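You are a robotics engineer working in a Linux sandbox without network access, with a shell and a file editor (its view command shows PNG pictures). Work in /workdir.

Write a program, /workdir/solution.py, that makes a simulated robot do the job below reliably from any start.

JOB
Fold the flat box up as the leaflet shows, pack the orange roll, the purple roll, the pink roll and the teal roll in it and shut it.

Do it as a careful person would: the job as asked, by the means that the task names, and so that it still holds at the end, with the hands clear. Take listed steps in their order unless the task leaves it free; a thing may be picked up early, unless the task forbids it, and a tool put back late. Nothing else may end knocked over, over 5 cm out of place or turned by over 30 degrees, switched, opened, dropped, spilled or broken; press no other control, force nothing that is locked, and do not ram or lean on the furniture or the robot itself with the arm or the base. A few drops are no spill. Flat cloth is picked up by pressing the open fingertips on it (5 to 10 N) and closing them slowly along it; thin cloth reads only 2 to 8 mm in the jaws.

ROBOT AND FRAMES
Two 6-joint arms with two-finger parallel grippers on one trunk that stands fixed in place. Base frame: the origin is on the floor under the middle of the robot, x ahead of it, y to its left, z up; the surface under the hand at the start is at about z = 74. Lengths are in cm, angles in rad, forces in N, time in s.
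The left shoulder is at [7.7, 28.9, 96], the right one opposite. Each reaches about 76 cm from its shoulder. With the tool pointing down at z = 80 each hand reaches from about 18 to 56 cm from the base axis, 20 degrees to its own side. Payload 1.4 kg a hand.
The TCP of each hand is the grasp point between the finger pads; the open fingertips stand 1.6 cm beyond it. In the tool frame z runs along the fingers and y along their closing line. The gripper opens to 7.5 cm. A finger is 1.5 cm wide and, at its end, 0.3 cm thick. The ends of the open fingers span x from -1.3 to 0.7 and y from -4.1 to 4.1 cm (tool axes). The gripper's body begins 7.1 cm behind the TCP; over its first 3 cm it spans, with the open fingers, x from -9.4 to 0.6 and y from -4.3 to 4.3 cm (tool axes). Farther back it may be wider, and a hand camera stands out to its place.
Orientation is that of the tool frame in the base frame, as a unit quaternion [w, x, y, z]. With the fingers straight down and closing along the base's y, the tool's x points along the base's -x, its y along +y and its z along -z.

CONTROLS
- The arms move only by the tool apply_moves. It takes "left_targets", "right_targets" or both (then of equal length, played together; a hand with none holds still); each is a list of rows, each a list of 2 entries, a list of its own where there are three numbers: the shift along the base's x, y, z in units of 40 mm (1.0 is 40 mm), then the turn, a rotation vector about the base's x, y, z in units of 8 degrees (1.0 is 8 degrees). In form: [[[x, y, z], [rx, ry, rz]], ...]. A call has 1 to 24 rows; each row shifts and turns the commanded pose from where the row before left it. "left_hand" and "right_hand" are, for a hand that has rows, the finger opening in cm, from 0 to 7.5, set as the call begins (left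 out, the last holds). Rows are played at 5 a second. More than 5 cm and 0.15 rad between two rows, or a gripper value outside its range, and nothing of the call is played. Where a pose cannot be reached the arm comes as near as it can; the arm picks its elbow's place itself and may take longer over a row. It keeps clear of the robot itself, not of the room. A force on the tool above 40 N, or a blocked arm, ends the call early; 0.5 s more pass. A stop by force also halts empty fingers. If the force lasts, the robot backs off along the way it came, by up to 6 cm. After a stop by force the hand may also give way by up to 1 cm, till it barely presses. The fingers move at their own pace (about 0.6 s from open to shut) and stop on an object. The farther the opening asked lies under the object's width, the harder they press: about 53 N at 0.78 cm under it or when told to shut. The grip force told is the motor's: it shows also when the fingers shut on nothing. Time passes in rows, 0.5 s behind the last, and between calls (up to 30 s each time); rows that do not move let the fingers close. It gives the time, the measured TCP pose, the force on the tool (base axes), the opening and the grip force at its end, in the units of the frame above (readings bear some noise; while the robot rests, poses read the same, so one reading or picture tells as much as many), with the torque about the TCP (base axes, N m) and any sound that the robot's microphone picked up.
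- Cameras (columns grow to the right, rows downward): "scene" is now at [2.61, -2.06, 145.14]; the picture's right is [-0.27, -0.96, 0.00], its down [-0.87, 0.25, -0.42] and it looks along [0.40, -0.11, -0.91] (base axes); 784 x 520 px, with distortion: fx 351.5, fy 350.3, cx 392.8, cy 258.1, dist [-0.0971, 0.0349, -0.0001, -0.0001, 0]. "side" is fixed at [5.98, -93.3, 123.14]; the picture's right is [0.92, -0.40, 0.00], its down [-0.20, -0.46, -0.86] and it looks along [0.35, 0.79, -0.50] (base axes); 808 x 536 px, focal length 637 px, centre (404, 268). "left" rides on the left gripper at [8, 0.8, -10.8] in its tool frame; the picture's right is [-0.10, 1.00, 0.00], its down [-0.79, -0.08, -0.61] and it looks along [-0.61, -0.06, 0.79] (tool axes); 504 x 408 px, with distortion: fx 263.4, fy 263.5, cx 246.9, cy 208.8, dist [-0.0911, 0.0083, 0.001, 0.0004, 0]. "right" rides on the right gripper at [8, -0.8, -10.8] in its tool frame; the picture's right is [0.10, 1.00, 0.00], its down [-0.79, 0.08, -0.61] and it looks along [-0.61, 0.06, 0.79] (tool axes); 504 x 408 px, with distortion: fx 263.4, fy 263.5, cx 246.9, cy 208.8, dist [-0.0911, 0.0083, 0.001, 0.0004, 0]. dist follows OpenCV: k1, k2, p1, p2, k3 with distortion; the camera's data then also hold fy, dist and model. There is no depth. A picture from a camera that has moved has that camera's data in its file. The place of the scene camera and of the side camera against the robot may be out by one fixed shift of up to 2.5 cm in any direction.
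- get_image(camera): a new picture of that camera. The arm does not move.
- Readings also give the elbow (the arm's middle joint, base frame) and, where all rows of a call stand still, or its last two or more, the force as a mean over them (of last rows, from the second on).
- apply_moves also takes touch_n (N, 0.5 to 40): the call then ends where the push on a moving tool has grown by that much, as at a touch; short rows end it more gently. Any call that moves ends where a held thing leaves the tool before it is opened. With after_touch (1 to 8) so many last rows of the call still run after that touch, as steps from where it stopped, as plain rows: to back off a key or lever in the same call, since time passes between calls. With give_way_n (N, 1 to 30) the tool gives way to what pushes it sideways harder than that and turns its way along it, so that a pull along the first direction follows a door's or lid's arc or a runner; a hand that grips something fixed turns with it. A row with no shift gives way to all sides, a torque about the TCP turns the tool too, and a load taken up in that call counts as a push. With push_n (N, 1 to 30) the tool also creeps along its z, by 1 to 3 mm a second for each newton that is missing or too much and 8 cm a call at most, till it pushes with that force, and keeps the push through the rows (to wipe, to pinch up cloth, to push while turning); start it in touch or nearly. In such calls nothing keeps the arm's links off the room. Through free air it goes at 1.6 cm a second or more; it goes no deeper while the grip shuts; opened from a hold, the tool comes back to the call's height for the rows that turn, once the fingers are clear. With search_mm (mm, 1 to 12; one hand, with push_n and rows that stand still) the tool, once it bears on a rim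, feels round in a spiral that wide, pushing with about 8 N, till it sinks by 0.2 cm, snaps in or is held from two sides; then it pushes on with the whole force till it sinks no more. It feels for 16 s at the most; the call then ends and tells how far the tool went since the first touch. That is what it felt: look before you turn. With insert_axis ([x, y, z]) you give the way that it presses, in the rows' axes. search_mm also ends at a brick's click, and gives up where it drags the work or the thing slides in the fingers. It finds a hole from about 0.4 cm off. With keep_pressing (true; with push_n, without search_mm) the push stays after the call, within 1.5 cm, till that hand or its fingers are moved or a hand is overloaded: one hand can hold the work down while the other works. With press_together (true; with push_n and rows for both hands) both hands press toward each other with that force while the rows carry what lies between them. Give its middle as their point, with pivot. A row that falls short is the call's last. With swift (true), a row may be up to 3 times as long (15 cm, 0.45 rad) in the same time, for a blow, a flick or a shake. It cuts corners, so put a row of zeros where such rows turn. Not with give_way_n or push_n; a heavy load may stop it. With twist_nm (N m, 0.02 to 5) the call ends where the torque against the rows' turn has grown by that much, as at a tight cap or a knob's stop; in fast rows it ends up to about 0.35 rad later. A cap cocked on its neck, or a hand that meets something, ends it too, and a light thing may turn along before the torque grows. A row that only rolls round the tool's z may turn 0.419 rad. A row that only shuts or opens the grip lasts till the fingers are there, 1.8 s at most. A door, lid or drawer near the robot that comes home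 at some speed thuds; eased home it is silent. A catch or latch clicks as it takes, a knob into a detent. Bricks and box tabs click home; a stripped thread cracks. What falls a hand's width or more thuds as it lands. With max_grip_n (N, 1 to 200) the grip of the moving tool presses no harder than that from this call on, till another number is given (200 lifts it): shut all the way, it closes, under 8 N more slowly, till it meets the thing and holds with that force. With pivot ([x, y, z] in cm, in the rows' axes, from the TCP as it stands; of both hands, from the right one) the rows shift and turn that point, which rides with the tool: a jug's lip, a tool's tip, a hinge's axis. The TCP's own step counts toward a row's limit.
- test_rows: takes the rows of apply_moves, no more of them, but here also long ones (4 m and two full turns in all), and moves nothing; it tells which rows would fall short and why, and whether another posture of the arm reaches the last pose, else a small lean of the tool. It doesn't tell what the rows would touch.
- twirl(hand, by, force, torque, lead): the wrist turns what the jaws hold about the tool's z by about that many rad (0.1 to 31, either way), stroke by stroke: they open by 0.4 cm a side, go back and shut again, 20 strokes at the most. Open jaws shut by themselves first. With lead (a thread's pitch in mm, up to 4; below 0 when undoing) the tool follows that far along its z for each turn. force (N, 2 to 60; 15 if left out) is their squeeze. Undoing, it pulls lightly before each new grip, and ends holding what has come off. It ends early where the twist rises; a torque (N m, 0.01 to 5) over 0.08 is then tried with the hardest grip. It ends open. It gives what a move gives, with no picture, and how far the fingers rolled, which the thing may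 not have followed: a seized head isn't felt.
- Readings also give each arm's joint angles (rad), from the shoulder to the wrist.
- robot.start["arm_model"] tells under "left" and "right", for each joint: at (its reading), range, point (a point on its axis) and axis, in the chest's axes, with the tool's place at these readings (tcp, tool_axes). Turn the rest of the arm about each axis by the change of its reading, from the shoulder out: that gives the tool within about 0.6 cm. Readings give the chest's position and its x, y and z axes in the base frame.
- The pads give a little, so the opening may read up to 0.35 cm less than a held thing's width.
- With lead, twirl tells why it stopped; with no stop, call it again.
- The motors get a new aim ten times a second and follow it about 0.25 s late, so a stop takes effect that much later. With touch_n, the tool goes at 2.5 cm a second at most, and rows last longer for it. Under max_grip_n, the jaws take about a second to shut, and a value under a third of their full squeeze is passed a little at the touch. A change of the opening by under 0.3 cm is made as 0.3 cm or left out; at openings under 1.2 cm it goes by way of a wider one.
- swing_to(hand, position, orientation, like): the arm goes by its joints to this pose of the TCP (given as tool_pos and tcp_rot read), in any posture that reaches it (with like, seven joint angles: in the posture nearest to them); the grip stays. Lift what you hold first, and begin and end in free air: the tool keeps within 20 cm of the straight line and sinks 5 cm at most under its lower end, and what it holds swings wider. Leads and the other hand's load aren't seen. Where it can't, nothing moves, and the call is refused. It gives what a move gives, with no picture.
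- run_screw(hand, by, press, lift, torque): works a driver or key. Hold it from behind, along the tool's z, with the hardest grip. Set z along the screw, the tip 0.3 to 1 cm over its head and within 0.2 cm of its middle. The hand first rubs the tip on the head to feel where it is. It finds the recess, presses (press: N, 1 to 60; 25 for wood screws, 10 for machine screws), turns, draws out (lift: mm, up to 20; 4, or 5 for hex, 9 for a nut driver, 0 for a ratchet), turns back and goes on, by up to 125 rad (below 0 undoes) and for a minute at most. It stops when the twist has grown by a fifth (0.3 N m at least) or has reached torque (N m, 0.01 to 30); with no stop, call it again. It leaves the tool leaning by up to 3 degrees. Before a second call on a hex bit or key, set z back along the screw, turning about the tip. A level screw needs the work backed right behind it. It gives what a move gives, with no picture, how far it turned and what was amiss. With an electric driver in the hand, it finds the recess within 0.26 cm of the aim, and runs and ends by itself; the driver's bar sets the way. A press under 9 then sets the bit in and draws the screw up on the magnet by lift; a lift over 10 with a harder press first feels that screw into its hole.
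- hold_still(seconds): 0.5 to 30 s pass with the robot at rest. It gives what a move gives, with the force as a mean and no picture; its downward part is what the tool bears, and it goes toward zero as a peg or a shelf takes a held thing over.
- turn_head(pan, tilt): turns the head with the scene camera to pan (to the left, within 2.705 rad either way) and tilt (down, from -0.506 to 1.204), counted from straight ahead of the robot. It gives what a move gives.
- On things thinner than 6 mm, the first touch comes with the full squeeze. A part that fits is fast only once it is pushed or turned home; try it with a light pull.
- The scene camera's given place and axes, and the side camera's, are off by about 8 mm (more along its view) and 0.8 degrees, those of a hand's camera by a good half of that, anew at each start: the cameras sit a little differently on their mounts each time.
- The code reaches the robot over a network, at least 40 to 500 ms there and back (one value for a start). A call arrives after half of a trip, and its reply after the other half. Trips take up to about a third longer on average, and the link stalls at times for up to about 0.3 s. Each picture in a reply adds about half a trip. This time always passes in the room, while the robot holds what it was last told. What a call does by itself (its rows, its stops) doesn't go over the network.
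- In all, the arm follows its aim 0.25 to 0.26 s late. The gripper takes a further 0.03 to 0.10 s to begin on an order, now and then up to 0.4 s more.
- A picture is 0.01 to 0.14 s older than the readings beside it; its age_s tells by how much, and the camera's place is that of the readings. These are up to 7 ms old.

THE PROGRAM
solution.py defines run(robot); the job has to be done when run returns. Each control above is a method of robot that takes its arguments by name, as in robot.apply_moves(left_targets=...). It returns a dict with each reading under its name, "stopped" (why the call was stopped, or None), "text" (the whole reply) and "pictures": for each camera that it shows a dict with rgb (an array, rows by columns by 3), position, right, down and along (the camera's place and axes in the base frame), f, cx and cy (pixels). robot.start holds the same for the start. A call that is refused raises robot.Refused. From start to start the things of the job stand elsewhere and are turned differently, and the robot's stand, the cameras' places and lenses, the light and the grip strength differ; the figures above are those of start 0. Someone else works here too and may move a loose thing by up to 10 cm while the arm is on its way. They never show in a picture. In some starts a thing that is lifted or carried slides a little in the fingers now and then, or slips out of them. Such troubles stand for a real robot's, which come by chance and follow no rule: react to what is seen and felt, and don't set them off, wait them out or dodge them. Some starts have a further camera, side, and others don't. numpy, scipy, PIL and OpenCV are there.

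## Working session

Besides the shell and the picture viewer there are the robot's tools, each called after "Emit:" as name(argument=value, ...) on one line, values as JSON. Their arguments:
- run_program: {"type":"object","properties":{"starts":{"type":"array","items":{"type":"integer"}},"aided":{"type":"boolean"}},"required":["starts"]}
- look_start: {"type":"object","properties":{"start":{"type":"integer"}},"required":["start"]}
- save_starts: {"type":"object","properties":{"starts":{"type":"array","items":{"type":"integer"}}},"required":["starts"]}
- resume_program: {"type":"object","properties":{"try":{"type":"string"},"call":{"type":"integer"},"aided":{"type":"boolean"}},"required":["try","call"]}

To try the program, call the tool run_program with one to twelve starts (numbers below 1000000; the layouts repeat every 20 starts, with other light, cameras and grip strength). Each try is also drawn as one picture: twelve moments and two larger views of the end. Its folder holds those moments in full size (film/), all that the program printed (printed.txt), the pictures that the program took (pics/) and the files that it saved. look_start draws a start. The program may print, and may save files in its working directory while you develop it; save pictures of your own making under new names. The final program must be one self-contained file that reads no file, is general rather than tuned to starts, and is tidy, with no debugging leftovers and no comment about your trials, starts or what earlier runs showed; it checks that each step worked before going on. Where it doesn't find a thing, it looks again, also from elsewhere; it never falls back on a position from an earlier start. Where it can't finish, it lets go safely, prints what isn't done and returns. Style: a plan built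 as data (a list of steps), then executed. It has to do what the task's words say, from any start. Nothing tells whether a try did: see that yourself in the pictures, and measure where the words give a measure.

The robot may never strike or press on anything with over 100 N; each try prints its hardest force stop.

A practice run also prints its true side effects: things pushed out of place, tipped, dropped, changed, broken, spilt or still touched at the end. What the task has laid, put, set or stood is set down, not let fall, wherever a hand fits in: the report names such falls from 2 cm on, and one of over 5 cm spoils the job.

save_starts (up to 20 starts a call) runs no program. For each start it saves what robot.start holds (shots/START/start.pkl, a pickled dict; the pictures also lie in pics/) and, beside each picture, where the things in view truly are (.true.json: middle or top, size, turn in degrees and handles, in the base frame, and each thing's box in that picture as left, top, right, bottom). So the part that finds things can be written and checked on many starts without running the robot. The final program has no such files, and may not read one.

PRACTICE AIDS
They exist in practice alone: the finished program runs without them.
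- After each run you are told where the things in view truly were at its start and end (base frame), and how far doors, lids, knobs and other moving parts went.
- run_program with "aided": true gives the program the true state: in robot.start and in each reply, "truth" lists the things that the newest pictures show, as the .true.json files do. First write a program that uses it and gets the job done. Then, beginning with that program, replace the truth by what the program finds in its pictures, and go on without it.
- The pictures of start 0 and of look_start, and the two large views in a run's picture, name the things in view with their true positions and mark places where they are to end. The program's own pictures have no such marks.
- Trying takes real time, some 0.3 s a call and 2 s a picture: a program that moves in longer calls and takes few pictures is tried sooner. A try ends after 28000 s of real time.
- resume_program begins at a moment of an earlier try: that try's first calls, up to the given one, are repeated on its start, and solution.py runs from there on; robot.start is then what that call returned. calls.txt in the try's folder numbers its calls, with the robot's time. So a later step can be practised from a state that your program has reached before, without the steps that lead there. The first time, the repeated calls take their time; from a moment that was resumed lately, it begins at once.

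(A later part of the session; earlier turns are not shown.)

```bash
cd /workdir && cat src/i_slide.py; cat dg.sh; cat show.sh; ./dg.sh 110_start11 4 5 | cut -c1-220 | head -70
```

```text
# ---------------------------------------------------------------- sliding the box to where the arms can work on it

PLACES = np.array([(x, y, angle) for x in np.arange(30, 44, 1.5) for y in range(-32, -5, 2) for angle in range(-45, 21, 5)])
PRESSED = {"left": (("inner wall", 15), ("front wall", 10.6), ("base", 4), ("base", 0)),
           "right": (("flap", -30.3), ("lid", -26), ("lid", -19))}


def table_room(robot, box):
    """How far the card stays from the tray and the leaflet."""
    owners = EDGE_OWNERS[::6]
    points = np.einsum("nij,nj->ni", box.turns[owners], EDGE_POINTS[::6]) + box.shifts[owners]
    low = points[points[:, 2] < TRAY_TOP + 2]
    rolls = [place for place in robot.rolls.values() if np.abs(robot.box.local(place)).max() > 8]
    gaps = [np.linalg.norm(low[:, :2] - place, axis=1).min() - TRAY_REACH for place in robot.tray + rolls]
    return min(gaps + [leaflet_distance(points, *robot.leaflet).min() - 2])


def stages_to(box, place, count):
    return [Box(box.place + (place - box.place) * share, box.angles) for share in np.linspace(0, 1, count + 1)]


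def apart(a, b):
    """How far apart two places are, with 3 degrees for a cm."""
    return np.linalg.norm((np.asarray(a) - b) * [1, 1, 1 / 3], axis=-1)


def lies_flat(box, name, y):
    return box.on(name, (0, y, 0))[2] < TABLE + HALF + .2


def sliding_holds(robot, place, both):
    """Where the hands press the card to slide it; None if they cannot."""
    box, later, holds, partner = robot.box, stages_to(robot.box, place, 2)[1:], {}, False
    alone = [[(x, 8.3, WALL_TOP) if robot.packed else (x, y) for x in (0, -3, 3)] for y in (0, -4)]
    for name in ("right", "left"):
        arm = robot.arms[name]
        rows = [[(x, y) for x in (0, -4, 4)] for panel, y in PRESSED[name] if lies_flat(box, panel, y)] if both else alone
        poses = (brace_pose(robot, arm, row, partner, 6, later) for row in rows)
        pose = next((pose for pose in poses if pose is not None), None)
        if pose is not None:
            holds[name] = pose
            partner = joints_of(arm, [carried(pose, box, each, "base") for each in later[:1]])
        if len(holds) == 1 + both:
            return holds
    return None


def slide(robot, place):
    """Press the card with the fingertips and slide it: with both hands where it has to turn."""
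    let_go(robot)
    holds = abs(place[2] - robot.box.place[2]) > 4 and sliding_holds(robot, place, True)
    if not holds:
        place = vec(*place[:2], robot.box.place[2])
        holds = sliding_holds(robot, place, False)
    if not holds:
        raise Failed("no way to slide the box")
    note("slide", robot.box.place.round(1), place, {n: ((p + TIP * R[:, 2] - robot.box.origin) @ robot.box.R).round(0) for n, (p, R) in holds.items()})
    arms, before = [robot.arms[name] for name in holds], robot.box
    robot.make_way(arms[0], [lifted(carried(holds[arms[0].name], before, box, "base"), 3) for box in stages_to(before, place, 2)])
    for arm in arms:
        robot.travel(arm, lifted(holds[arm.name], 5), 0)
    robot.look(arms[0].name)
    boxes = stages_to(robot.box, place, 1 + int(apart(place, before.place) / .45))
    paths, loads = {}, {}
    for arm in arms:
        pose = carried(holds[arm.name], before, robot.box, "base")
        pose = lifted(pose, robot.land(arm, pose, 1))
        poses = [carried(pose, robot.box, box, "base") for box in boxes]
        paths[arm.name] = joints_of(arm, poses)
        loads[arm.name] = wrench(2 * unit(poses[-1][0] - pose[0]) - 6 * UP, TIP * pose[1][:, 2])
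        robot.move(arm, pose, load=wrench(-6 * UP, TIP * pose[1][:, 2]), wait=2)
    robot.play(paths, loads=loads, wait=3)
    robot.box = boxes[-1]
    robot.play({arm.name: [arm.goal] for arm in arms}, wait=3)
    for arm in arms:
        robot.rise(arm, 8)
    robot.look(arms[0].name, slid=2)


def suitability(robot, place, needs, floor=0):
    """The lowest rating among plans with the box at a place. Each need gives the creases' angles, a planner and its arguments."""
    trial, lowest = copy.copy(robot), 1
    if place[0] < min(robot.found_at - 3, 29):      # too near the table's edge
        return 0
    trial.bracing = None
    for angles, planner, *arguments in needs:
        trial.box = Box(place, {**robot.box.angles, **angles})
        lowest = min(lowest, planner(trial, *arguments)[0])
        if lowest <= floor:
            break
    return lowest


def best_place(robot, needs, wished, floor):
    """The free place that suits these needs best, if one is better than floor. The search spreads from a wished place."""
    box, places = robot.box, PLACES.copy()
    if not lies_flat(box, "lid", -26):
        places[:, 2] = box.place[2]
    tried, best, cramped = np.array([box.place]), (floor, None), min(table_room(robot, box), 0) - .3
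    for place in places[np.argsort(apart(places, wished) + .3 * apart(places, box.place))]:
        spacing = 1.4 + len(tried) / 25
        if apart(tried, place).min() < spacing or table_room(robot, Box(place, box.angles)) < 0:
            continue
        if min(table_room(robot, each) for each in stages_to(box, place, 5)[1:-1]) < cramped:
            continue
        tried = np.vstack([tried, place])
        best = max(best, (suitability(robot, place, needs, best[0]), place), key=lambda pair: pair[0])
        if best[0] >= 1.1 - len(tried) / 100 - .1 or len(tried) > 70:
            break
    return best


def make_room(robot, needs, wished=None, enough=.85):
    """Slide the box to where the coming moves go well, unless they do where it is."""
    rating = suitability(robot, robot.box.place, needs)
    if rating >= enough:
        return
    best, place = best_place(robot, needs, robot.box.place if wished is None else wished, max(rating, 0) * 1.2)
    note("room", [need[1].__name__ for need in needs], round(rating, 2), round(best, 2), place)
    for _ in range(3 if place is not None else 0):
        slide(robot, place)
        if apart(robot.box.place, place) < 1.2 or suitability(robot, robot.box.place, needs) >= .8 * best:
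            break


def planned(robot, planner, *arguments):
    """The plan for a move; where there is hardly one, the box is slid first."""
    rating, plan = planner(robot, *arguments)
    if rating < .15:
        make_room(robot, [({}, planner, *arguments)])
        rating, plan = planner(robot, *arguments)
    if rating <= 0:
        raise Failed("the arms cannot reach the box as they need to")
    return plan
#!/bin/bash
# digest: dg.sh RUN_startN from_step to_step
sed -n "/^== $2 /,/^== $3 /p" /workdir/runs/$1/notes.txt | grep -v -E "^(thumb|KEY|TEXT)" | sed -E 's/^(FOLD [^|]*)\|.*/\1/; s/^FOLD ([a-z]+) [0-9>]+ est ([0-9]+) rest ([-0-9 ]+) (S[0-9]+) /F\2,\3,\4/; s/^curl .*(right|left)/curl/; s/^room \[[^]]*\]/room/; s/^slide.*/slide/; s/stopped in row//; s/; the comm.*//; s/ +/ /g; s/^(== [0-9]+) .* call/\1 call/; s/the box is not seen.*/UNSEEN/' | cut -c1-${W:-130} | tr '\n' ';' | sed 's/==/\n==/g'; echo
#!/bin/bash
awk -v a=$2 -v b=$3 '$1!="#"{p=($1>=a && $1<=b)} p{print}' /workdir/runs/$1*/log.txt | sed -E 's/ T[-0-9,]+//g; s/stopped in row/row/; s/; the commanded.*//' | cut -c1-${W:-150}

== 4 call 29;F1,3,S25;F5,5,S20;F6,6,S8;F8,10,S10;F10,15,S6;F11,16,S18;F13,19,S8;F15,23,S10;curl -3 -20 -1 -20.0 55.0 1.1;vantage 0.6;231 measured fs74/73 fbe-2/-8 B32,-27,3 d1.4,0.8,2.4;vantage 0.8;259 measured fs80/79 f
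== 5 call 287;
```

```bash
cd /workdir && cat devbot.py common.py | head -230
```

```text
# ======== dev harness
import pickle,glob,sys,traceback
np.set_printoptions(precision=2,suppress=True,linewidth=200)
TRUE={'left side':'far side','right side':'near side','left front ear':'far front ear','right front ear':'near front ear','left back ear':'far back ear','right back ear':'near back ear','left lid wing':'far wing','right lid wing':'near wing','lid flap':'flap'}
class Api:
    def __init__(s,r): s.r=r; s.start=r.start; s.T={}; s.n=0; s.t=r.start['time_s']; s.see(r.start); s.ex=None; s.keys=set()
    def see(s,o):
        s.fresh=set()
        for t in o.get('truth') or []:
            n=t['name'].replace('flat box ',''); n=TRUE.get(n,n); s.T[n]=t; s.fresh.add(n)
    def __getattr__(s,name):
        if name=='Refused': return s.r.Refused
        def f(**k):
            s.k=k; o=getattr(s.r,name)(**k); s.n+=1; s.see(o); s.t=o.get('time_s',s.t); s.o=o
            if o.get('stopped'): note('STOP',s.n,o['stopped'][:110])
            ex=[l for l in o['text'].split('\n') if l.split(':')[0] not in o and l.strip()] if name=='apply_moves' else s.ex
            if ex and ex!=s.ex: note('TEXT',s.n,[l[:200] for l in ex[:3]])
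            s.ex=ex
            for key in o:
                if key not in s.start and key not in('stopped','text','truth','heard','taken') and 'stop' not in key and 'mean' not in key and 'allow' not in key and (key not in s.keys or 'reach' in key): s.keys.add(key); note('KEY',s.n,key,str(o[key])[:200])
            if o.get('heard'): note('HEARD',s.n,o['heard'])
            return o
        return f
HIST={}
def save(r,tag=''):
    st=dict(arms={h:{k:v for k,v in a.__dict__.items() if k!='first_view'} for h,a in r.arms.items()},box=r.box and (r.box.place,r.box.angles),rest={k:v for k,v in r.__dict__.items() if k not in('api','arms','box','seen','bracing','carrying')},bracing=r.bracing and r.bracing.name,n=r.api.n,T=r.api.T)
    HIST[r.api.t]=pickle.dumps(st); pickle.dump(HIST,open('state.pkl','wb'))
def boot(robot):
    if robot.start['time_s']==0: r=Robot(Api(robot))
    else:
        r=Robot.__new__(Robot); r.api=Api(robot); r.arms={h:Arm.__new__(Arm) for h in HANDS}
        H=min((pickle.load(open(f,'rb')) for f in glob.glob(f'/workdir/runs/{RESUME}*/state.pkl')),key=lambda H:min(abs(t-robot.start['time_s']) for t in H)); HIST.update({t:v for t,v in H.items() if t<=robot.start['time_s']+.7})
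        st=pickle.loads(HIST[max(HIST)]); assert abs(max(HIST)-robot.start['time_s'])<1.5,(max(HIST),robot.start['time_s'])
        for h,a in st['arms'].items(): r.arms[h].__dict__.update({'unsure':False,'first_view':View(pickle.load(open('/workdir/shots/0/start.pkl','rb'))['pictures'][h]),**a})
        r.clicks=0; r.carrying=None; r.found_at=30; r.box=st['box'] and Box(*st['box']); r.__dict__.update(st['rest']); r.bracing=r.arms.get(st.get('bracing')); r.api.n=st['n']; r.api.T={**st['T'],**r.api.T}
    globals()["CUR"]=r; return r
def truebox(r):
    T=r.api.T; b=T['flat box']
    return Box([*b['centre'][:2],(b['yaw']+360)%360-180],{n:T[n]['now'] if n in T else 0. for n in NAMES[1:]})
def say(r,tag,arm=None,parts=(),extra=''):
    T=r.api.T; out=f'{r.api.n} {tag}:'
    if arm:
        p,R=arm.now; g=arm.pose(arm.goal)
        out+=f' dp{((p-g[0])@r.box.R).round(1)} dr{(np.degrees(rotation_vector(R@g[1].T))@r.box.R).round(0)} F{(arm.felt[:3]@r.box.R).round(0)} o{arm.opening:.2f} g{arm.squeeze:.0f}'
    out+=' | '+' '.join(f"{n}={T[n]['now']:.0f}{'' if n in r.api.fresh else '*'}/{r.box.angles[n]:.0f}" for n in parts if n in T)
    if 'flat box' in T: b=truebox(r); out+=f" B{b.place[:2]}{b.place[2]:.0f}/{r.box.place.round(1)}"
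    print(out,extra)
def looked(r,camera,fit,tries):
    if globals().get('MOCK'): return
    trace('look',camera,f'{fit.agree}/{fit.count}',V(fit.change[:3]),V(np.degrees(fit.change[3:])),[round(t[0]) for t in tries]); snap(r,fit)
    if 'flat box' in r.api.T:
        d={k:v for k,v in fit.view.__dict__.items() if k not in('brown','light','rgb')}
        pickle.dump((d,fit.box.place,fit.box.angles,truebox(r).angles,r.api.fresh),open(f'look_{r.api.n:04d}.pkl','wb'))
SAID={}
def check(r,tag):
    if 'flat box' in r.api.T and r.box and not globals().get('MOCK'):
        t=truebox(r); now={n:f'{t.angles[n]:.0f}/{r.box.angles[n]:.0f}' for n in SHORT}
        ch=[n for n in SHORT if np.abs(np.array([t.angles[n],r.box.angles[n]])-SAID.get(n,0)).max()>2.5]; SAID.update({n:np.array([t.angles[n],r.box.angles[n]]) for n in ch})
        note(r.api.n,tag,*(SHORT[n]+now[n] for n in ch),'B'+V(t.place,0),'d'+V(t.place-r.box.place))
    else: note(r.api.n,tag,r.box and V(r.box.place,0))
SHORT={'far side':'fs','near side':'ns','far front ear':'ffe','near front ear':'nfe','far back ear':'fbe','near back ear':'nbe','front wall':'fw','wall top':'wt','inner wall':'iw','back wall':'bw','lid':'lid','far wing':'fwg','near wing':'nwg','flap':'flap'}
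_take=Robot.take; LAST={}
def V(v,d=1): return ','.join(f'{x:.{d}f}'.replace('-0.0','0.0') if d else str(int(round(x))) for x in v)
def take(r,reply):
    _take(r,reply); api=r.api; fr=[f for f in traceback.extract_stack()[:-1] if f.name not in('play','move','<module>')][-1]
    out=f'{api.n} {fr.name}:{fr.lineno}'; B=r.box.R if r.box else np.eye(3)
    for h,a in r.arms.items():
        if h+'_targets' in api.k or api.k.get('hand')==h:
            p,R=a.now; g=a.pose(a.goal)
            out+=f' {h[0].upper()}{len(api.k.get(h+"_targets",[]))} e{V((p+TIP*R[:,2]-g[0]-TIP*g[1][:,2])@B)} r{V(np.degrees(rotation_vector(R@g[1].T))@B,0)} F{V(a.felt[:3]@B,0)} T{V(a.felt[3:]@B,0)} o{a.opening:.1f}g{a.squeeze:.0f}'
            d=np.linalg.norm(a.told[0]-a.reading[0])
            if d>6: out+=f' d{d:.0f}/{np.linalg.norm(rotation_vector(a.told[1]@a.reading[1].T)):.2f}/{np.abs(a.joints(*a.told)-a.joints(*a.reading)).max():.2f}'
    ch=[n for n in SHORT if n in api.T and abs(api.T[n]['now']-LAST.get(n,0))>.9]; LAST.update({n:api.T[n]['now'] for n in ch})
    out+=' | '+' '.join(f'{SHORT[n]}{LAST[n]:.0f}' for n in ch)
    if 'flat box' in api.T:
        b=np.r_[truebox(r).place,api.T['flat box']['centre'][2]-74.1]
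        if np.abs((b-LAST.get('b',0))*[1,1,.3,1.5]).max()>.25: out+=' B'+V(b[:3+(b[3]>.15)]); LAST['b']=b
    open('log.txt','a').write(out+'\n'); return reply
Robot.take=take
def note(*a): print(*a,file=open('notes.txt','a')); print('#',*a,file=open('log.txt','a'))
def snap(r,fit,name=None):
    view,box=fit.view,fit.box
    s=1.3; im=cv2.resize(view.rgb[:,:,::-1],None,fx=s,fy=s); P,N,O=card_edges(view,box)
    if len(P):
        off,ok=edge_offsets(view,P,N,3)
        for u,o,k in zip(view.project(P),off,ok): cv2.circle(im,tuple(int(v) for v in (u+.5)*s),1,(0,255,0) if k and abs(o)<1.5 else (0,0,255),-1)
    cv2.imwrite(f'fit_{r.api.n:04d}{name or ""}.jpg',im)
def trace(*a): print('#',*a,file=open('log.txt','a'))
TT={}
def T1(cut,roll,total=None,slipped=0):
    r,arm=cut.robot,cut.arm
    if 'flat box' not in r.api.T: TT['o'].append(f'| {roll:.0f}:{total} o{arm.opening:.2f} g{arm.squeeze:.0f} F{arm.felt[2]:.0f}'); return
    t=truebox(r); d=(t.place-TT.setdefault('b',t.place))[:2]
    TT['o'].append(f'| {roll:.0f}:{"+".join("%.0f"%t.angles[n] for n in cut.chain)} o{arm.opening:.1f} g{arm.squeeze:.0f} F{arm.felt[:3]@cut.out:.0f},{arm.felt[2]:.0f}'+(f' c{arm.felt[3:]@cut.axis/max(arm.felt[2],5):.0f}' if total is None else '')+(f' b{d@cut.out[:2]:.1f}' if np.abs(d).max()>.15 else ''))
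def T0(cut,roll,S): TT.clear(); TT['o']=[f'S{S}']; T1(cut,roll)
def T2(cut,reached): note('FOLD',SHORT[cut.chain[-1]],f'{cut.rests.sum():.0f}>{reached:.0f}','est %.0f'%sum(cut.robot.box.angles[n] for n in cut.chain),'rest',*("%.0f"%truebox(cut.robot).angles[n] for n in cut.chain if 'flat box' in cut.robot.api.T),*TT['o'])
def run(robot):
    import time
    r=boot(robot)
    for k in range(getattr(r,'step',0),len(PLAN)):
        r.step=k; save(r); t=time.time(); c=time.process_time()
        note('==',k,PLAN[k][0],'call',r.api.n)
        if k==globals().get('UNTIL'): return
        try: ok=attempt(r,*PLAN[k])
        except Exception: note(traceback.format_exc()); print(traceback.format_exc()[-600:]); return
        check(r,f'done {time.time()-t:.0f}s cpu {time.process_time()-c:.0f}')
        if not ok: print('Not done from step',k,PLAN[k][0]); break
    else: print('all done')
    try: clear_hands(r)
    except Failed as e: print(e)
```

```bash
cd /workdir && sed -n '/^== 5 /,$p' runs/110_start11/notes.txt | cut -c1-200 | head -70
```

```text
== 5 fold the near side up call 287
room ['plan_thumb', 'plan_curl', 'plan_thumb'] 0 1 [ 36. -24.  -5.]
slide [ 28.4 -27.8  -0.2] [ 36. -24.  -5.] {'right': array([  0., -30.,   0.]), 'left': array([-0., 15.,  0.])}
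thumb ['near side'] right 3 0 1 38.0 rest 0 inset 3.0 depth 0.0
FOLD ns 0>21 est 5 rest 5 S25 | -2:0 o6.1 g21 F4,23 c-3 | 2:7 o6.0 g26 F4,28 | 6:13 o6.0 g24 F5,28 | 10:20 o5.9 g21 F6,27 | 14:5 o4.5 g0 F3,19
thumb ['near side'] right 3 0 1 38.0 rest 5 inset 3.0 depth 0.2
FOLD ns 5>24 est 7 rest 7 S8 | -1:7 o6.3 g8 F3,16 c-3 | 3:12 o6.2 g7 F4,21 | 7:19 o5.9 g9 F5,21 | 11:26 o5.9 g5 F6,23 | 16:7 o5.5 g0 F4,3 b-0.7
thumb ['near side'] right 1.5 0 1 38.0 rest 7 inset 3.0 depth 0.3
FOLD ns 7>27 est 8 rest 7 S10 | -1:7 o4.3 g0 F0,3 c0 | 3:7 o4.3 g0 F2,1
thumb ['near side'] right 0 0 1 38.0 rest 8 inset 3.0 depth 0.4
FOLD ns 8>30 est 10 rest 7 S6 | -1:7 o4.3 g0 F1,1 c0 | 3:7 o4.3 g0 F3,1
thumb ['near side'] right 0 0 1 38.0 rest 10 inset 3.0 depth 0.5
FOLD ns 10>33 est 12 rest 7 S18 | -1:7 o4.6 g0 F0,2 c0 | 3:7 o4.6 g0 F2,1
thumb ['near side'] right 0 0 1 38.0 rest 12 inset 3.0 depth 0.7
FOLD ns 12>36 est 14 rest 7 S8 | -1:7 o4.5 g0 F0,1 c0 | 3:7 o4.5 g0 F2,2
thumb ['near side'] right 0 0 1 38.0 rest 14 inset 3.1 depth 0.8
FOLD ns 14>39 est 16 rest 7 S10 | -1:7 o4.3 g0 F1,1 c-1 | 3:7 o4.3 g0 F2,1
curl ['near side'] right 3 -20 1 -10.0 55.0 1.1
FAILED the fingers missed the near side
447 failed ns7/2 B38,-23,-5 d1.5,1.1,2.3
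thumb ['near side'] right 0 0 1 38.0 rest 2 inset 3.0 depth 0.0
FOLD ns 2>19 est 4 rest 7 S8 | -1:7 o4.5 g0 F1,1 c-0 | 3:7 o4.5 g0 F3,1
thumb ['near side'] right 0 0 1 38.0 rest 4 inset 3.0 depth 0.1
FOLD ns 4>22 est 5 rest 7 S10 | -1:7 o4.3 g0 F-1,2 c0 | 3:7 o4.3 g0 F2,2
thumb ['near side'] right 0 0 1 38.0 rest 5 inset 3.0 depth 0.2
FOLD ns 5>25 est 7 rest 7 S6 | -1:7 o4.3 g0 F1,1 c1 | 3:7 o4.3 g0 F3,1
thumb ['near side'] right 0 0 1 38.0 rest 7 inset 3.0 depth 0.3
FOLD ns 7>28 est 9 rest 7 S18 | -1:7 o4.3 g0 F-0,1 c1 | 3:7 o4.3 g0 F2,1
thumb ['near side'] right 0 0 1 38.0 rest 9 inset 3.0 depth 0.5
FOLD ns 9>31 est 11 rest 7 S8 | -1:7 o4.4 g0 F0,1 c-0 | 3:7 o4.4 g0 F2,0
thumb ['near side'] right 0 0 1 38.0 rest 11 inset 3.0 depth 0.6
FOLD ns 11>34 est 13 rest 7 S10 | -1:7 o4.4 g0 F1,2 c0 | 3:7 o4.4 g0 F2,1
thumb ['near side'] right 0 0 1 38.0 rest 13 inset 3.0 depth 0.7
FOLD ns 13>37 est 14 rest 7 S6 | -1:7 o4.3 g0 F0,1 c0 | 3:7 o4.3 g0 F3,1
curl ['near side'] right 3 -20 1 -10.0 55.0 1.0
FAILED the fingers missed the near side
576 failed B38,-23,-5 d1.5,1.2,2.3
thumb ['near side'] right 0 0 1 38.0 rest 2 inset 3.0 depth 0.0
FOLD ns 2>19 est 4 rest 7 S8 | -1:7 o4.5 g0 F1,0 c1 | 3:7 o4.5 g0 F2,2
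thumb ['near side'] right 0 0 1 38.0 rest 4 inset 3.0 depth 0.1
FOLD ns 4>22 est 5 rest 7 S10 | -1:7 o4.3 g0 F1,1 c0 | 3:7 o4.3 g0 F3,1
thumb ['near side'] right 0 0 1 38.0 rest 5 inset 3.0 depth 0.2
FOLD ns 5>25 est 7 rest 7 S6 | -1:7 o4.5 g0 F1,1 c-0 | 3:7 o4.5 g0 F3,2
thumb ['near side'] right 0 0 1 38.0 rest 7 inset 3.0 depth 0.3
FOLD ns 7>28 est 9 rest 7 S18 | -1:7 o4.4 g0 F-1,1 c1 | 3:7 o4.4 g0 F2,2
thumb ['near side'] right 0 0 1 38.0 rest 9 inset 3.0 depth 0.5
FOLD ns 9>31 est 11 rest 7 S8 | -1:7 o4.4 g0 F1,1 c0 | 3:7 o4.4 g0 F2,0
thumb ['near side'] right 0 0 1 38.0 rest 11 inset 3.0 depth 0.6
FOLD ns 11>34 est 13 rest 7 S10 | -1:7 o4.6 g0 F0,2 c-1 | 3:7 o4.6 g0 F2,0
thumb ['near side'] right 0 0 1 38.0 rest 13 inset 3.0 depth 0.7
FOLD ns 13>37 est 14 rest 7 S6 | -1:7 o4.5 g0 F-0,1 c1 | 3:7 o4.5 g0 F2,1
curl ['near side'] right 3 -20 1 -10.0 55.0 1.0
FAILED the fingers missed the near side
705 failed B38,-23,-5 d1.4,1.2,2.3
thumb ['near side'] right 0 0 1 38.0 rest 2 inset 3.0 depth 0.0
FOLD ns 2>19 est 4 rest 7 S8 | -1:7 o4.3 g0 F0,1 c-1 | 3:7 o4.3 g0 F3,1
thumb ['near side'] right 0 0 1 38.0 rest 4 inset 3.0 depth 0.1
FOLD ns 4>22 est 5 rest 7 S10 | -1:7 o4.4 g0 F-0,-0 c1 | 3:7 o4.4 g0 F3,0
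thumb ['near side'] right 0 0 1 38.0 rest 5 inset 3.0 depth 0.2
FOLD ns 5>25 est 7 rest 7 S6 | -1:7 o4.5 g0 F-0,1 c0 | 3:7 o4.5 g0 F2,-0
thumb ['near side'] right 0 0 1 38.0 rest 7 inset 3.0 depth 0.3
FOLD ns 7>28 est 9 rest 7 S18 | -1:7 o4.3 g0 F-0,1 c0 | 3:7 o4.3 g0 F2,0
thumb ['near side'] right 0 0 1 38.0 rest 9 inset 3.0 depth 0.5
FOLD ns 9>31 est 11 rest 7 S8 | -1:7 o4.3 g0 F1,1 c0 | 3:7 o4.3 g0 F2,0
thumb ['near side'] right 0 0 1 38.0 rest 11 inset 3.0 depth 0.6
FOLD ns 11>34 est 13 rest 7 S10 | -1:7 o4.5 g0 F1,1 c-0 | 3:7 o4.5 g0 F1,0
thumb ['near side'] right 0 0 1 38.0 rest 13 inset 3.0 depth 0.7
FOLD ns 13>37 est 14 rest 7 S6 | -1:7 o4.5 g0 F0,1 c-0 | 3:7 o4.5 g0 F2,1
curl ['near side'] right 3 -20 1 -10.0 55.0 1.0
FAILED the fingers missed the near side
```

```bash
cd /workdir && W=170 ./show.sh 110_start11 318 385
```

```text
319 plant_thumb:1217 R8 e0.0,-0.1,0.1 r0,0,0 F1,1,2 o7.5g0 | 
320 land:842 R3 e0.0,-0.1,0.2 r0,0,0 F0,0,2 o7.5g0 | 
321 land:848 R2 e0.0,-0.1,0.1 r0,0,0 F0,0,1 o7.5g0 | 
322 land:848 R2 e0.0,0.0,0.2 r0,0,0 F1,0,2 o7.5g0 | 
323 land:848 R2 e0.0,0.0,0.1 r0,0,0 F2,0,1 o7.5g0 | 
324 land:848 R2 e0.0,-0.1,0.4 r0,0,0 F-1,0,5 o7.4g0 | 
325 land:848 R2 e0.0,-0.2,0.7 r-1,0,0 F-3,0,9 o7.4g0 | 
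326 bear:1091 R4 e0.2,0.0,0.3 r0,0,0 F-1,0,0 o6.6g0 |  B36.9,-23.2,-3.0
327 bear:1091 R4 e-0.1,0.4,0.0 r1,1,0 F-2,1,7 o6.6g0 | 
328 bear:1091 R4 e0.0,0.6,0.0 r1,1,0 F-3,1,20 o6.6g0 | 
329 fold:1239 R5 e0.0,0.5,0.1 r1,1,0 F-4,0,23 o6.1g21 | 
330 bear:1091 R2 e0.4,0.6,0.0 r1,0,0 F-4,2,28 o6.0g26 | ns7
331 bear:1091 R1 e0.1,0.4,-0.1 r0,0,0 F-5,1,28 o6.0g24 | ns13
332 bear:1091 R1 e0.0,0.3,-0.1 r0,0,0 F-6,1,27 o5.9g21 | ns20
333 bear:1091 R1 e0.4,0.3,-0.3 r1,0,0 F-3,-1,19 o4.5g0 | ns5
334 bear:1091 R3 e-0.4,0.3,-0.1 r0,1,0 F-3,2,12 o5.0g0 | 
335 bear:1091 R3 e-0.4,0.2,0.0 r0,1,0 F-3,1,2 o5.0g0 | 
336 rise:852 R5 e0.3,0.4,-0.1 r1,0,0 F-1,0,-2 o5.1g0 | 
# FOLD ns 0>21 est 5 rest 5 S25 | -2:0 o6.1 g21 F4,23 c-3 | 2:7 o6.0 g26 F4,28 | 6:13 o6.0 g24 F5,28 | 10:20 o5.9 g21 F6,27 | 14:5 o4.5 g0 F3,19
# thumb ['near side'] right 3 0 1 38.0 rest 5 inset 3.0 depth 0.2
337 travel:917 R7 e0.1,0.0,0.0 r0,0,0 F3,1,-1 o7.3g0 | 
# look right 161/172 -0.5,-0.2,-0.1 -0.2,0.2,1.1 [735]
339 plant_thumb:1217 R8 e-0.1,-0.1,0.1 r0,0,0 F-1,0,2 o7.3g0 | 
340 land:842 R3 e-0.1,-0.2,0.0 r0,0,0 F0,0,2 o7.3g0 | 
341 land:848 R2 e-0.1,-0.2,0.1 r0,0,0 F-1,0,2 o7.3g0 | 
342 land:848 R2 e0.0,-0.2,0.1 r0,0,0 F-1,0,2 o7.3g0 | 
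343 land:848 R2 e0.0,-0.1,0.2 r0,0,0 F0,0,1 o7.3g0 | 
344 land:848 R2 e0.0,-0.1,0.4 r0,0,0 F-2,1,5 o7.3g0 | 
345 land:848 R2 e0.0,-0.1,0.7 r0,0,0 F-2,1,9 o7.3g0 | 
346 bear:1091 R4 e0.4,0.1,0.2 r0,-1,0 F-1,1,0 o6.7g0 |  B37.5,-23.2,-4.0
347 bear:1091 R4 e0.0,0.4,0.0 r1,1,0 F-3,-1,3 o6.7g0 | 
348 bear:1091 R4 e0.1,0.4,0.0 r1,0,0 F-2,-1,14 o6.7g0 | 
349 fold:1239 R5 e0.2,0.4,0.0 r1,0,0 F-3,0,16 o6.3g8 | ns7
350 bear:1091 R2 e0.4,0.4,-0.1 r1,-1,0 F-4,0,21 o6.2g7 | ns12
351 bear:1091 R1 e0.2,0.3,-0.1 r0,0,0 F-5,0,21 o5.9g9 | ns19
352 bear:1091 R2 e0.1,0.2,0.0 r0,0,0 F-6,0,23 o5.9g5 | ns26
353 bear:1091 R1 e1.0,0.4,-0.2 r1,-3,0 F-4,0,3 o5.5g0 | ns7 B38.2,-23.3,-5.0
354 bear:1091 R3 e-0.5,-0.4,0.8 r-2,0,0 F1,0,-2 o6.1g0 | 
355 bear:1091 R3 e-1.2,-1.0,2.1 r-3,2,0 F0,1,-2 o6.1g0 | 
356 rise:852 R5 e-0.3,-0.5,2.4 r-3,0,-1 F1,1,-2 o6.1g0 | 
# FOLD ns 5>24 est 7 rest 7 S8 | -1:7 o6.3 g8 F3,16 c-3 | 3:12 o6.2 g7 F4,21 | 7:19 o5.9 g9 F5,21 | 11:26 o5.9 g5 F6,23 | 16:7 o5.5 g0 F4,3 b-0.7
# thumb ['near side'] right 1.5 0 1 38.0 rest 7 inset 3.0 depth 0.3
357 travel:917 R8 e-0.6,-1.1,2.6 r-4,0,-2 F2,1,1 o7.3g0 | 
# look right 176/176 -1.1,-0.2,0.0 -0.1,0.2,2.1 [895]
359 plant_thumb:1217 R8 e-0.8,-1.4,2.6 r-5,1,-2 F-2,-1,1 o7.3g0 | 
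360 settle:838 R2 e-0.4,-1.3,1.9 r-4,0,-3 F0,1,1 o7.3g0 | 
361 settle:838 R2 e-1.7,-1.8,1.4 r-4,3,-1 F-1,1,1 o7.3g0 | 
362 settle:838 R2 e-1.2,-1.5,1.6 r-4,2,-1 F-3,0,1 o7.3g0 | 
363 settle:838 R2 e-1.5,-1.7,1.4 r-4,2,-1 F0,1,1 o7.3g0 | 
364 land:842 R3 e-1.7,-1.8,1.5 r-4,3,-1 F-1,1,1 o7.3g0 | 
365 bear:1091 R5 e-1.6,-1.4,1.3 r-3,3,-1 F0,2,-2 o6.7g0 | 
366 bear:1091 R4 e-1.9,-0.8,1.0 r-2,4,-1 F-1,1,1 o6.7g0 | 
367 bear:1091 R4 e-3.4,-0.7,0.1 r0,8,0 F0,2,2 o6.7g0 | 
368 fold:1239 R5 e-3.5,-0.7,0.0 r0,8,0 F0,0,3 o4.3g0 | 
369 bear:1091 R2 e-3.3,-0.8,-0.9 r0,7,0 F-2,0,1 o4.3g0 | 
370 bear:1091 R3 e-2.6,-1.0,-0.2 r-2,5,0 F-3,-1,0 o4.9g0 | 
371 bear:1091 R3 e-2.1,-1.2,0.4 r-3,5,0 F0,0,-2 o4.9g0 | 
372 rise:852 R5 e-1.1,-0.7,1.1 r-2,3,0 F-1,-1,-2 o4.9g0 | 
# FOLD ns 7>27 est 8 rest 7 S10 | -1:7 o4.3 g0 F0,3 c0 | 3:7 o4.3 g0 F2,1
# thumb ['near side'] right 0 0 1 38.0 rest 8 inset 3.0 depth 0.4
373 travel:917 R6 e-0.5,-1.1,2.6 r-4,0,-2 F3,1,0 o7.4g0 | 
# look right 192/197 -0.2,0.0,0.0 -0.2,0.1,0.2 [952]
375 plant_thumb:1217 R8 e-0.4,-1.1,2.7 r-4,0,-2 F-2,-1,1 o7.4g0 | 
376 settle:838 R2 e-0.4,-1.3,1.9 r-4,0,-1 F0,1,1 o7.4g0 | 
377 settle:838 R2 e-1.6,-1.6,1.4 r-4,3,-1 F0,1,2 o7.4g0 | 
378 settle:838 R2 e-1.6,-1.6,1.4 r-4,3,-1 F-1,1,1 o7.4g0 | 
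379 settle:838 R2 e-1.7,-1.6,1.4 r-4,3,-1 F0,0,1 o7.4g0 | 
380 land:842 R3 e-1.7,-1.7,1.6 r-4,2,-1 F0,2,2 o7.4g0 | 
381 bear:1091 R5 e-1.5,-1.3,1.3 r-3,3,-1 F0,1,-2 o6.7g0 | 
382 bear:1091 R4 e-1.9,-0.7,1.0 r-1,4,-1 F0,1,0 o6.7g0 | 
383 bear:1091 R4 e-3.4,-0.6,0.2 r0,7,-1 F0,1,2 o6.7g0 | 
384 fold:1239 R5 e-3.6,-0.6,0.1 r0,8,0 F-1,0,1 o4.3g0 | 
385 bear:1091 R2 e-3.2,-0.6,-0.8 r0,6,0 F-3,-1,1 o4.3g0 | 
```

```bash
cd /workdir && ls runs/110_start11 | grep -v -E "^(fit|look)_" ; sed -n 350,356p runs/110_start11/calls.txt | cut -c1-600; grep -h -E "^(KEY|TEXT|STOP)" runs/110_start*/notes.txt | sed -E 's/^(KEY|TEXT|STOP) [0-9]+/\1/; s/[-0-9.]+/N/g' | cut -c1-200 | sort | uniq -c | sort -rn | head -20
```

```text
calls.txt
film
film.png
log.txt
notes.txt
pics
printed.txt
solution.py
state.pkl
350 648.9 s apply_moves
351 650.3 s apply_moves
352 651.4 s apply_moves
353 652.8 s apply_moves
354 654.0 s apply_moves
355 655.3 s apply_moves
356 657.0 s apply_moves
     20 STOP stopped in row N (left hand): the arm was blocked (hand on something outside); the commanded pose is now the m
     12 STOP stopped in row N (left hand): the held thing left the tool; the commanded pose is now the measured one
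      9 STOP stopped in row N (right hand): the held thing left the tool; the commanded pose is now the measured one
      9 STOP stopped in row N (right hand): the force on the tool passed its limit at N N (the readings are from after the
      9 KEY right hand out of reach, approached as far as the arm can row N (row N: the arm would meet the robot's body; short by N cm and N rad)
      3 STOP stopped in row N (left hand): the arm was blocked; the commanded pose is now the measured one
      2 STOP stopped in row N (right hand): the arm was blocked (hand on something outside); the commanded pose is now the 
      2 KEY left hand out of reach, approached as far as the arm can row N (row N: the arm can't take that pose from this posture; short by N cm and N rad)
      1 STOP stopped in row N (right hand): the arm was blocked; the commanded pose is now the measured one
      1 STOP stopped in row N (left hand): the force on the tool passed its limit at N N (the readings are from after the 
      1 KEY left hand out of reach, approached as far as the arm can row N (row N: the arm would meet the other arm; short by N cm and N rad)
```

```bash
cd /workdir && sed -n '/^== 4 /,$p' runs/110_start7/notes.txt | cut -c1-200 | head -60
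```

```text
== 4 fold the far side up call 36
room ['plan_thumb', 'plan_curl', 'plan_thumb'] 0 1 [ 37.5 -18.   -5. ]
slide [ 25.8 -20.5   9.3] [ 37.5 -18.   -5. ] {'right': array([  0., -30.,   0.]), 'left': array([ 4., 15.,  0.])}
thumb ['far side'] right 0 0 -1 38.0 rest 0 inset 3.0 depth 0.0
FOLD fs 0>14 est 1 rest 4 S25 | -2:0 o6.6 g22 F5,28 c-3 | 1:7 o6.5 g20 F5,28 | 5:14 o6.5 g20 F5,27 | 9:4 o4.6 g0 F2,27
thumb ['far side'] right 0 0 -1 38.0 rest 1 inset 0.9 depth 0.0
FOLD fs 1>19 est 4 rest 5 S20 | -3:6 o4.5 g17 F4,21 c-2 | 2:9 o4.5 g17 F5,21 | 8:15 o4.5 g16 F5,21 | 13:19 o3.6 g13 F6,17 b-0.2 | 22:5 o2.2 g0 F4,18 b-1.2
thumb ['far side'] right 0 0 -1 38.0 rest 4 inset 3.0 depth 0.1
STOP 126 stopped in row 1 (right hand): the force on the tool passed its limit at 40 N (the readings are from after the
FOLD fs 4>22 est 5 rest 6 S8 | -1:5 o6.6 g11 F6,22 c-3 | 3:10 o6.6 g9 F4,22 | 7:16 o6.5 g7 F6,22 | 11:6 o6.0 g0 F0,27 b-0.2
thumb ['far side'] right 0 0 -1 38.0 rest 5 inset 3.0 depth 0.2
FOLD fs 5>35 est 13 rest 14 S10 | -1:9 o6.6 g13 F5,21 c-3 | 3:17 o6.6 g10 F5,22 | 7:23 o6.5 g6 F5,22 | 10:24 o5.8 g16 F5,21 b-0.3 | 16:27 o5.0 g9 F7,20 b-0.7 | 23:36 o4.6 g7 F8,18 b-0.8 | 30:14 o4.2 g
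thumb ['far side'] right 0 0 1 38.0 rest 13 inset 3.0 depth 0.7
STOP 176 stopped in row 2 (right hand): the arm was blocked (hand on something outside); the commanded pose is now the 
FOLD fs 13>38 est 15 rest 19 S6 | -1:15 o5.7 g10 F4,24 c-3 | 3:21 o5.7 g7 F5,24 | 7:28 o5.4 g9 F5,24 | 12:34 o5.0 g6 F5,24 b-0.3 | 18:38 o4.6 g4 F5,21 b-0.6 | 24:43 o4.2 g4 F6,17 b-0.8
curl ['far side'] right -3 0 -1 -15.0 55.0 1.1
STOP 189 stopped in row 4 (right hand): the held thing left the tool; the commanded pose is now the measured one
FAILED the fingers missed the far side
192 failed fs20/2 B30,-18,2 d-1.5,-0.4,2.2
thumb ['far side'] right 0 0 -1 38.0 rest 2 inset 3.0 depth 0.0
FOLD fs 2>23 est 6 rest 22 S8 | -1:20 o6.4 g6 F6,21 c-3 | 3:29 o6.2 g9 F4,22 | 7:36 o6.0 g10 F4,24 | 11:44 o5.7 g4 F4,21 b-0.2 | 16:44 o4.6 g6 F5,20 b-0.9
thumb ['far side'] right 0 0 -1 38.0 rest 6 inset 3.0 depth 0.3
FOLD fs 6>26 est 8 rest 22 S10 | -1:22 o6.4 g7 F3,22 c-3 | 3:30 o6.1 g8 F5,20 | 7:38 o5.5 g11 F4,23 b-0.2 | 12:42 o4.5 g4 F4,24 b-0.8
thumb ['far side'] right 0 0 -1 38.0 rest 8 inset 3.0 depth 0.4
FOLD fs 8>34 est 13 rest 31 S6 | -1:22 o6.2 g9 F6,20 c-3 | 3:30 o6.1 g4 F5,21 | 7:37 o5.7 g6 F4,20 | 12:44 o5.3 g5 F5,20 b-0.3 | 17:52 o4.9 g4 F6,20 b-0.4 | 24:59 o4.5 g6 F6,19 b-0.5 | 31:68 o4.3 g0 F
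thumb ['far side'] right 0 -10 -1 38.0 rest 13 inset 3.0 depth 0.7
FOLD fs 13>37 est 14 rest 33 S18 | -1:61 o4.5 g7 F3,20 c-1 | 3:66 o4.5 g3 F5,22
curl ['far side'] right -1.5 10 1 -25.0 45.0 1.1
vantage 0.5
302 measured fs61/60 fbe-0/-24 B26,-18,6 d0.4,0.1,-0.4
thumb ['far side'] right 0 -20 -1 33.0 rest 60 inset 4.1 depth 2.4
vantage 0.8
330 measured fs77/75 fbe1/-30 B25,-19,7 d0.2,0.0,0.4
thumb ['far side'] right 0 -20 -1 33.0 rest 75 inset 4.8 depth 2.4
vantage 0.8
356 measured fs82/79 B25,-19,7 d0.1,-0.1,0.1
thumb ['far side'] right -3 -20 -1 28.0 rest 79 inset 5.0 depth 2.4
KEY 378 right hand out of reach, approached as far as the arm can row 2 (row 2: the arm would meet the robot's body; short by 0.5 cm and 0.017 rad)
vantage 0.9
384 measured fbe-2/-2 B20,-20,11 d0.3,-0.5,-0.4
384 done 636s cpu 74 B20,-20,11 d0.3,-0.5,-0.4
== 5 fold the near side up call 384
room ['plan_thumb', 'plan_curl', 'plan_thumb'] 0 1 [ 37.5 -18.   -5. ]
FAILED no way to slide the box
384 failed B20,-20,11 d0.3,-0.5,-0.4
FAILED the box is not seen where it should be
395 failed B20,-20,11 d0.3,-0.5,-0.4
FAILED the box is not seen where it should be
405 failed B20,-20,11 d0.3,-0.5,-0.4
FAILED the box is not seen where it should be
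415 failed B20,-20,11 d0.3,-0.5,-0.4
FAILED the box is not seen where it should be
425 failed B20,-20,11 d0.3,-0.5,-0.4
FAILED the box is not seen where it should be
435 failed B20,-20,11 d0.3,-0.5,-0.4
FAILED the box is not seen where it should be
445 failed B20,-20,11 d0.3,-0.5,-0.4
445 done 431s cpu 199 B20,-20,11 d0.3,-0.5,-0.4
```

```bash
cd /workdir && cat src/f_twist.py; sed -n '/^== 6 /,$p' runs/110_start14/notes.txt | cut -c1-200 | head -40
```

```text
# ---------------------------------------------------------------- folding a raised panel, with the other hand holding the box

BRACING = [(tool(turn(UP, heading) @ X, roll, lean), np.hypot(roll, lean))
           for heading in range(0, 360, 30) for roll in (0, 15, -15, 30, -30, 45, -45) for lean in (0, 20, -20, -40)]


def pinched(box, name, point, way, flip, back=0):
    """The hand with its fingertips round a point of a panel, pointing along way (both as on the flat blank)."""
    R = box.turns[NAMES.index(name)] @ np.c_[np.cross(UP * flip, way), UP * flip, way]
    return placed(box.on(name, point), R, (0, 0, TIP + back))


def brace_pose(robot, arm, spots, partner, press=5, later=()):
    """A pose that presses the shut fingers on one of these spots; None if there is none.

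    It keeps clear of the other arm at the joints partner, and also serves with the box as it is to be later.
    """
    if robot.bracing is arm and not later and robot.clearance(arm, arm.goal, 0, touching=NAMES, other=partner) > 0:
        return arm.pose(arm.goal)
    box = robot.box
    tips = [box.at((*spot, 2 * HALF)[:3]) for spot in spots]
    poses = [placed(tip, R) for tip in tips for R, _ in BRACING]
    p, R = (np.array(part) for part in zip(*poses))
    q = np.array([arm.joints(*pose) for pose in [(p, R), (p + 5 * UP, R)] + [carried((p, R), box, each, "base") for each in later]])
    reach, upright = np.minimum(arm.margin(q).min(0) * 10 - .6, 2), np.tile([1.5 - slant / 50 for _, slant in BRACING], len(tips))
    reach[np.min([arm.pose(joints)[0][:, 0] for joints in q], 0) < SURE_TABLE] = 0
    flat = [name for name, R, gap in zip(NAMES, box.turns, box.distances(tips[0])) if R[2, 2] > cos(15) or gap < 1.5]
    best = 0, None
    for i in np.argsort(-reach - upright):
        if reach[i] > 0 and reach[i] + upright[i] > best[0]:
            room = min(reach[i], robot.clearance(arm, q[:2, i], 0, None, flat, partner, press, -.5).min(),
                       *(robot.clearance(arm, joints, 0, each, flat, False, press, .3) for joints, each in zip(q[2:, i], later)))
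            best = max(best, ((room > 0) * (room + upright[i]), poses[i]), key=lambda pair: pair[0])
    return best[1]


def brace(robot, arm, pose, press=5, slant=0):
    """Hold the box down with one hand."""
    if robot.bracing is arm and np.allclose(pose[0], arm.pose(arm.goal)[0]):
        return
    let_go(robot)
    note("brace", arm.name, ((pose[0] + TIP * pose[1][:, 2] - robot.box.origin) @ robot.box.R).round(1), (pose[1][:, 2] @ robot.box.R).round(1))
    robot.make_way(arm, [pose, lifted(pose, 6)])
    robot.travel(arm, lifted(pose, 5), 0)
    pose = lifted(pose, robot.land(arm, pose))
    held = 0
    try:
        for force in np.r_[np.arange(7, press - 2, 7), press + vec(0, 3, 6, 9)]:
            robot.move(arm, pose, load=wrench((slant - UP) * force, TIP * pose[1][:, 2]), wait=2)
            held = force
            if force >= press and (arm.felt[2] > .75 * press or np.linalg.norm(arm.told[0] - pose[0]) > 7.8):
                break
    except Stopped:     # the arm gives no more in this posture
        for force in np.linspace(0, max(held - 1, 4), 3)[1:]:
            robot.move(arm, pose, load=wrench((slant - UP) * force, TIP * pose[1][:, 2]), wait=1)
    robot.bracing = arm


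def let_go(robot):
    arm, robot.bracing = robot.bracing, None
    if arm:
        robot.move(arm, wait=4)
        robot.rise(arm)


def ear_grips(name):
    """Ways to pinch an ear near its end (point, way, flip), each with the angle at which the inner finger meets the side."""
    side, end = np.sign(PANELS[name][1])
    out, depth = 4.05 if end > 0 else 3.65, 1.75
    for slant in (0, -12, 12, -25, -35):
        way = vec(-side * cos(slant), end * sin(slant), 0)
        for flip in (1, -1):
            edge_slant = slant + 45 * (np.cross(UP * flip, way)[1] * end > 0)
            room = out - .55 - depth * np.tan(np.radians(edge_slant))
            yield (vec(side * (12.07 - depth), end * (8.3 + out), 0), way, flip), min(180 - np.degrees(np.arctan2(.9, room)), 165)


def on_ear(box, name, grip, angle, back=None):
    """The hand that holds an ear at an angle; with back, it is astride the ear as that stands, so far above it."""
    pose = pinched(box.folded({PANELS[name][0]: 90, name: angle}), name, *grip)
    return pose if back is None else placed(box.on(name, grip[0]), pose[1], (0, 0, TIP + back))


def plan_ear(robot, name):
    box, wall, side = robot.box, PANELS[name][0], np.sign(PANELS[name][1][0])
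    rest = box.angles[name]

    def span(arm, grip, most):
        angles = np.arange(most, rest - 1, -7.)[::-1]
        q = joints_of(arm, [on_ear(box, name, grip, a) for a in angles] + [on_ear(box, name, grip, a, 6) for a in angles[:5]])
        room = np.minimum(arm.margin(q) * 10 - .6, robot.clearance(arm, q, 3, None, [name, wall], False) - .5)
        for first in np.flatnonzero(np.minimum(room[:5], room[len(angles):]) > 0)[:1]:
            angles = angles[first:first + np.argmax(np.r_[room[first:len(angles)], -1] < 0)]
            if springs_back_to(angles[-1]) > max(rest + 2, 70):
                yield angles[-1] - first - 4 * abs(grip[1][1]) - 3 * (robot.bracing is arm), arm, grip, angles

    spots = [(-6 * side, 15.5), (0, 15.5), (-6 * side, 11), (-5 * side, -5), (-5 * side, -18)]
    options = [option for arm in robot.arms.values() for grip, most in ear_grips(name) for option in span(arm, grip, most)]
    for _, arm, grip, angles in sorted(options, key=lambda option: -option[0])[:8]:
        poses = [on_ear(box, name, grip, angles[0], 6), lifted(on_ear(box, name, grip, 90), 4)]
        hold = brace_pose(robot, robot.other(arm), spots, joints_of(arm, poses + [on_ear(box, name, grip, a) for a in angles[::-3]]))
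        if hold is not None:
            return (angles[-1] - 125) / (32 if "back" in name else 22), (arm, grip, angles, hold)
    return 0, None


def fold_ear(robot, name):
    """Pinch an ear from above and turn it until it nearly lies on its side wall; it springs back to about a right angle."""
    arm, grip, angles, hold = planned(robot, plan_ear, name)

    def pose(angle, back=None):
        return on_ear(robot.box, name, grip, angle, back)

    note("ear", name, arm.name, *grip, angles[[0, -1]])
    brace(robot, robot.other(arm), hold)
    robot.travel(arm, pose(angles[0], 6), 5.5)
    robot.look(arm.name)
    robot.move(arm, pose(angles[0], 3), step=1, wait=1)
    robot.settle(arm, .25)
    robot.move(arm, pose(angles[0], 0), step=.7, wait=1)
    robot.move(arm, pose(angles[0]), step=.5, grip=0, squeeze=200, wait=4)
    if not arm.pinches():
        raise Failed(f"the fingers missed the {name}")
    axis, done = robot.box.folded({PANELS[name][0]: 90}).crease(name)[1], 1
    while done < len(angles) and arm.felt[3:] @ -axis < 25:
        stop = max(min(done + 7, len(angles) - 3), done + 1)
        robot.move(arm, *map(pose, angles[done:stop]), swing=8, load=np.r_[0, 0, 0, 4 * axis], wait=1)
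        done = stop
    rest = max(robot.box.angles[name], springs_back_to(angles[done - 1]))
    robot.box = robot.box.folded({name: rest})
    robot.move(arm, *map(pose, np.linspace(angles[done - 1], rest, 11)), pose(rest, 0), swing=8, wait=1)
    robot.move(arm, grip=3, wait=3)
    robot.move(arm, pose(rest, 3.5), step=1.2)
== 6 fold the far back ear in call 243
room ['plan_ear', 'plan_ear', 'plan_ear', 'plan_ear'] 0 1 [ 37.5 -20.  -10. ]
slide [ 34.7 -20.  -35.2] [ 37.5 -20.  -10. ] {'right': array([  4., -19.,   0.]), 'left': array([-4., 15.,  0.])}
ear far back ear right [ 10.32 -11.95   0.  ] [-0.82  0.57  0.  ] 1 [-12.87 162.13]
brace left [-6.  15.5  0.3] [ 0.4 -0.1 -0.9]
294 done 146s cpu 22 fbe88/89 B37,-19,-18 d0.1,0.8,-1.5
== 7 fold the far front ear in call 294
ear far front ear right [10.32 12.35  0.  ] [-1.  0.  0.] -1 [ 19.78 152.78]
brace left [-6.  15.5  0.3] [ 0.2 -0.7 -0.7]
321 done 69s cpu 6 ffe84/84 B37,-19,-17 d0.3,0.7,0.4
== 8 fold the near front ear in call 321
ear near front ear left [-10.32  12.35   0.  ] [0.98 0.21 0.  ] -1 [ 16.95 163.95]
brace right [  5.  -18.    0.3] [ 0.  0. -1.]
349 done 72s cpu 5 ns88/85 nfe91/91 B36,-19,-17 d-0.1,1.0,0.5
== 9 fold the near back ear in call 349
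ear near back ear right [-10.32 -11.95   0.  ] [ 1. -0.  0.] 1 [  2.81 163.81]
brace left [-0.  15.5  0.3] [ 0.1 -0.2 -1. ]
KEY 366 right hand out of reach, approached as far as the arm can row 4 (row 4: the arm would meet the robot's body; short by 0.4 cm and 0.0 rad)
FAILED right hand out of reach, approached as far as the arm can: row 4 (row 4: the arm would meet the robot's body; short by 0.4 cm and 0.0 rad)
366 failed B36,-19,-17 d0.6,0.7,-0.7
ear near back ear right [-10.32 -11.95   0.  ] [ 1. -0.  0.] 1 [  2.81 163.81]
brace left [ 6.  15.5  0.3] [ 0.3 -0.3 -0.9]
KEY 392 right hand out of reach, approached as far as the arm can row 4 (row 4: the arm would meet the robot's body; short by 0.4 cm and 0.0 rad)
FAILED right hand out of reach, approached as far as the arm can: row 4 (row 4: the arm would meet the robot's body; short by 0.4 cm and 0.0 rad)
392 failed B36,-19,-16 d0.7,0.7,0.1
ear near back ear right [-10.32 -11.95   0.  ] [ 1. -0.  0.] 1 [  2.81 163.81]
brace left [ 6.  15.5  0.3] [ 0.4 -0.1 -0.9]
KEY 418 right hand out of reach, approached as far as the arm can row 1 (row 1: the arm would meet the robot's body; short by 0.8 cm and 0.035 rad)
FAILED right hand out of reach, approached as far as the arm can: row 1 (row 1: the arm would meet the robot's body; short by 0.8 cm and 0.035 rad)
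418 failed B36,-19,-16 d0.5,0.7,0.7
ear near back ear right [-10.32 -11.95   0.  ] [ 1. -0.  0.] 1 [  2.81 163.81]
brace left [ 6.  15.5  0.3] [ 0.3 -0.3 -0.9]
KEY 443 right hand out of reach, approached as far as the arm can row 4 (row 4: the arm would meet the robot's body; short by 0.4 cm and 0.0 rad)
FAILED right hand out of reach, approached as far as the arm can: row 4 (row 4: the arm would meet the robot's body; short by 0.4 cm and 0.0 rad)
443 failed B36,-19,-16 d0.7,0.7,0.0
ear near back ear right [-10.32 -11.95   0.  ] [ 1. -0.  0.] 1 [  2.81 163.81]
brace left [ 6.  15.5  0.3] [ 0.3 -0.3 -0.9]
KEY 469 right hand out of reach, approached as far as the arm can row 4 (row 4: the arm would meet the robot's body; short by 0.4 cm and 0.0 rad)
FAILED right hand out of reach, approached as far as the arm can: row 4 (row 4: the arm would meet the robot's body; short by 0.4 cm and 0.0 rad)
469 failed B36,-18,-16 d0.4,0.7,0.3
```

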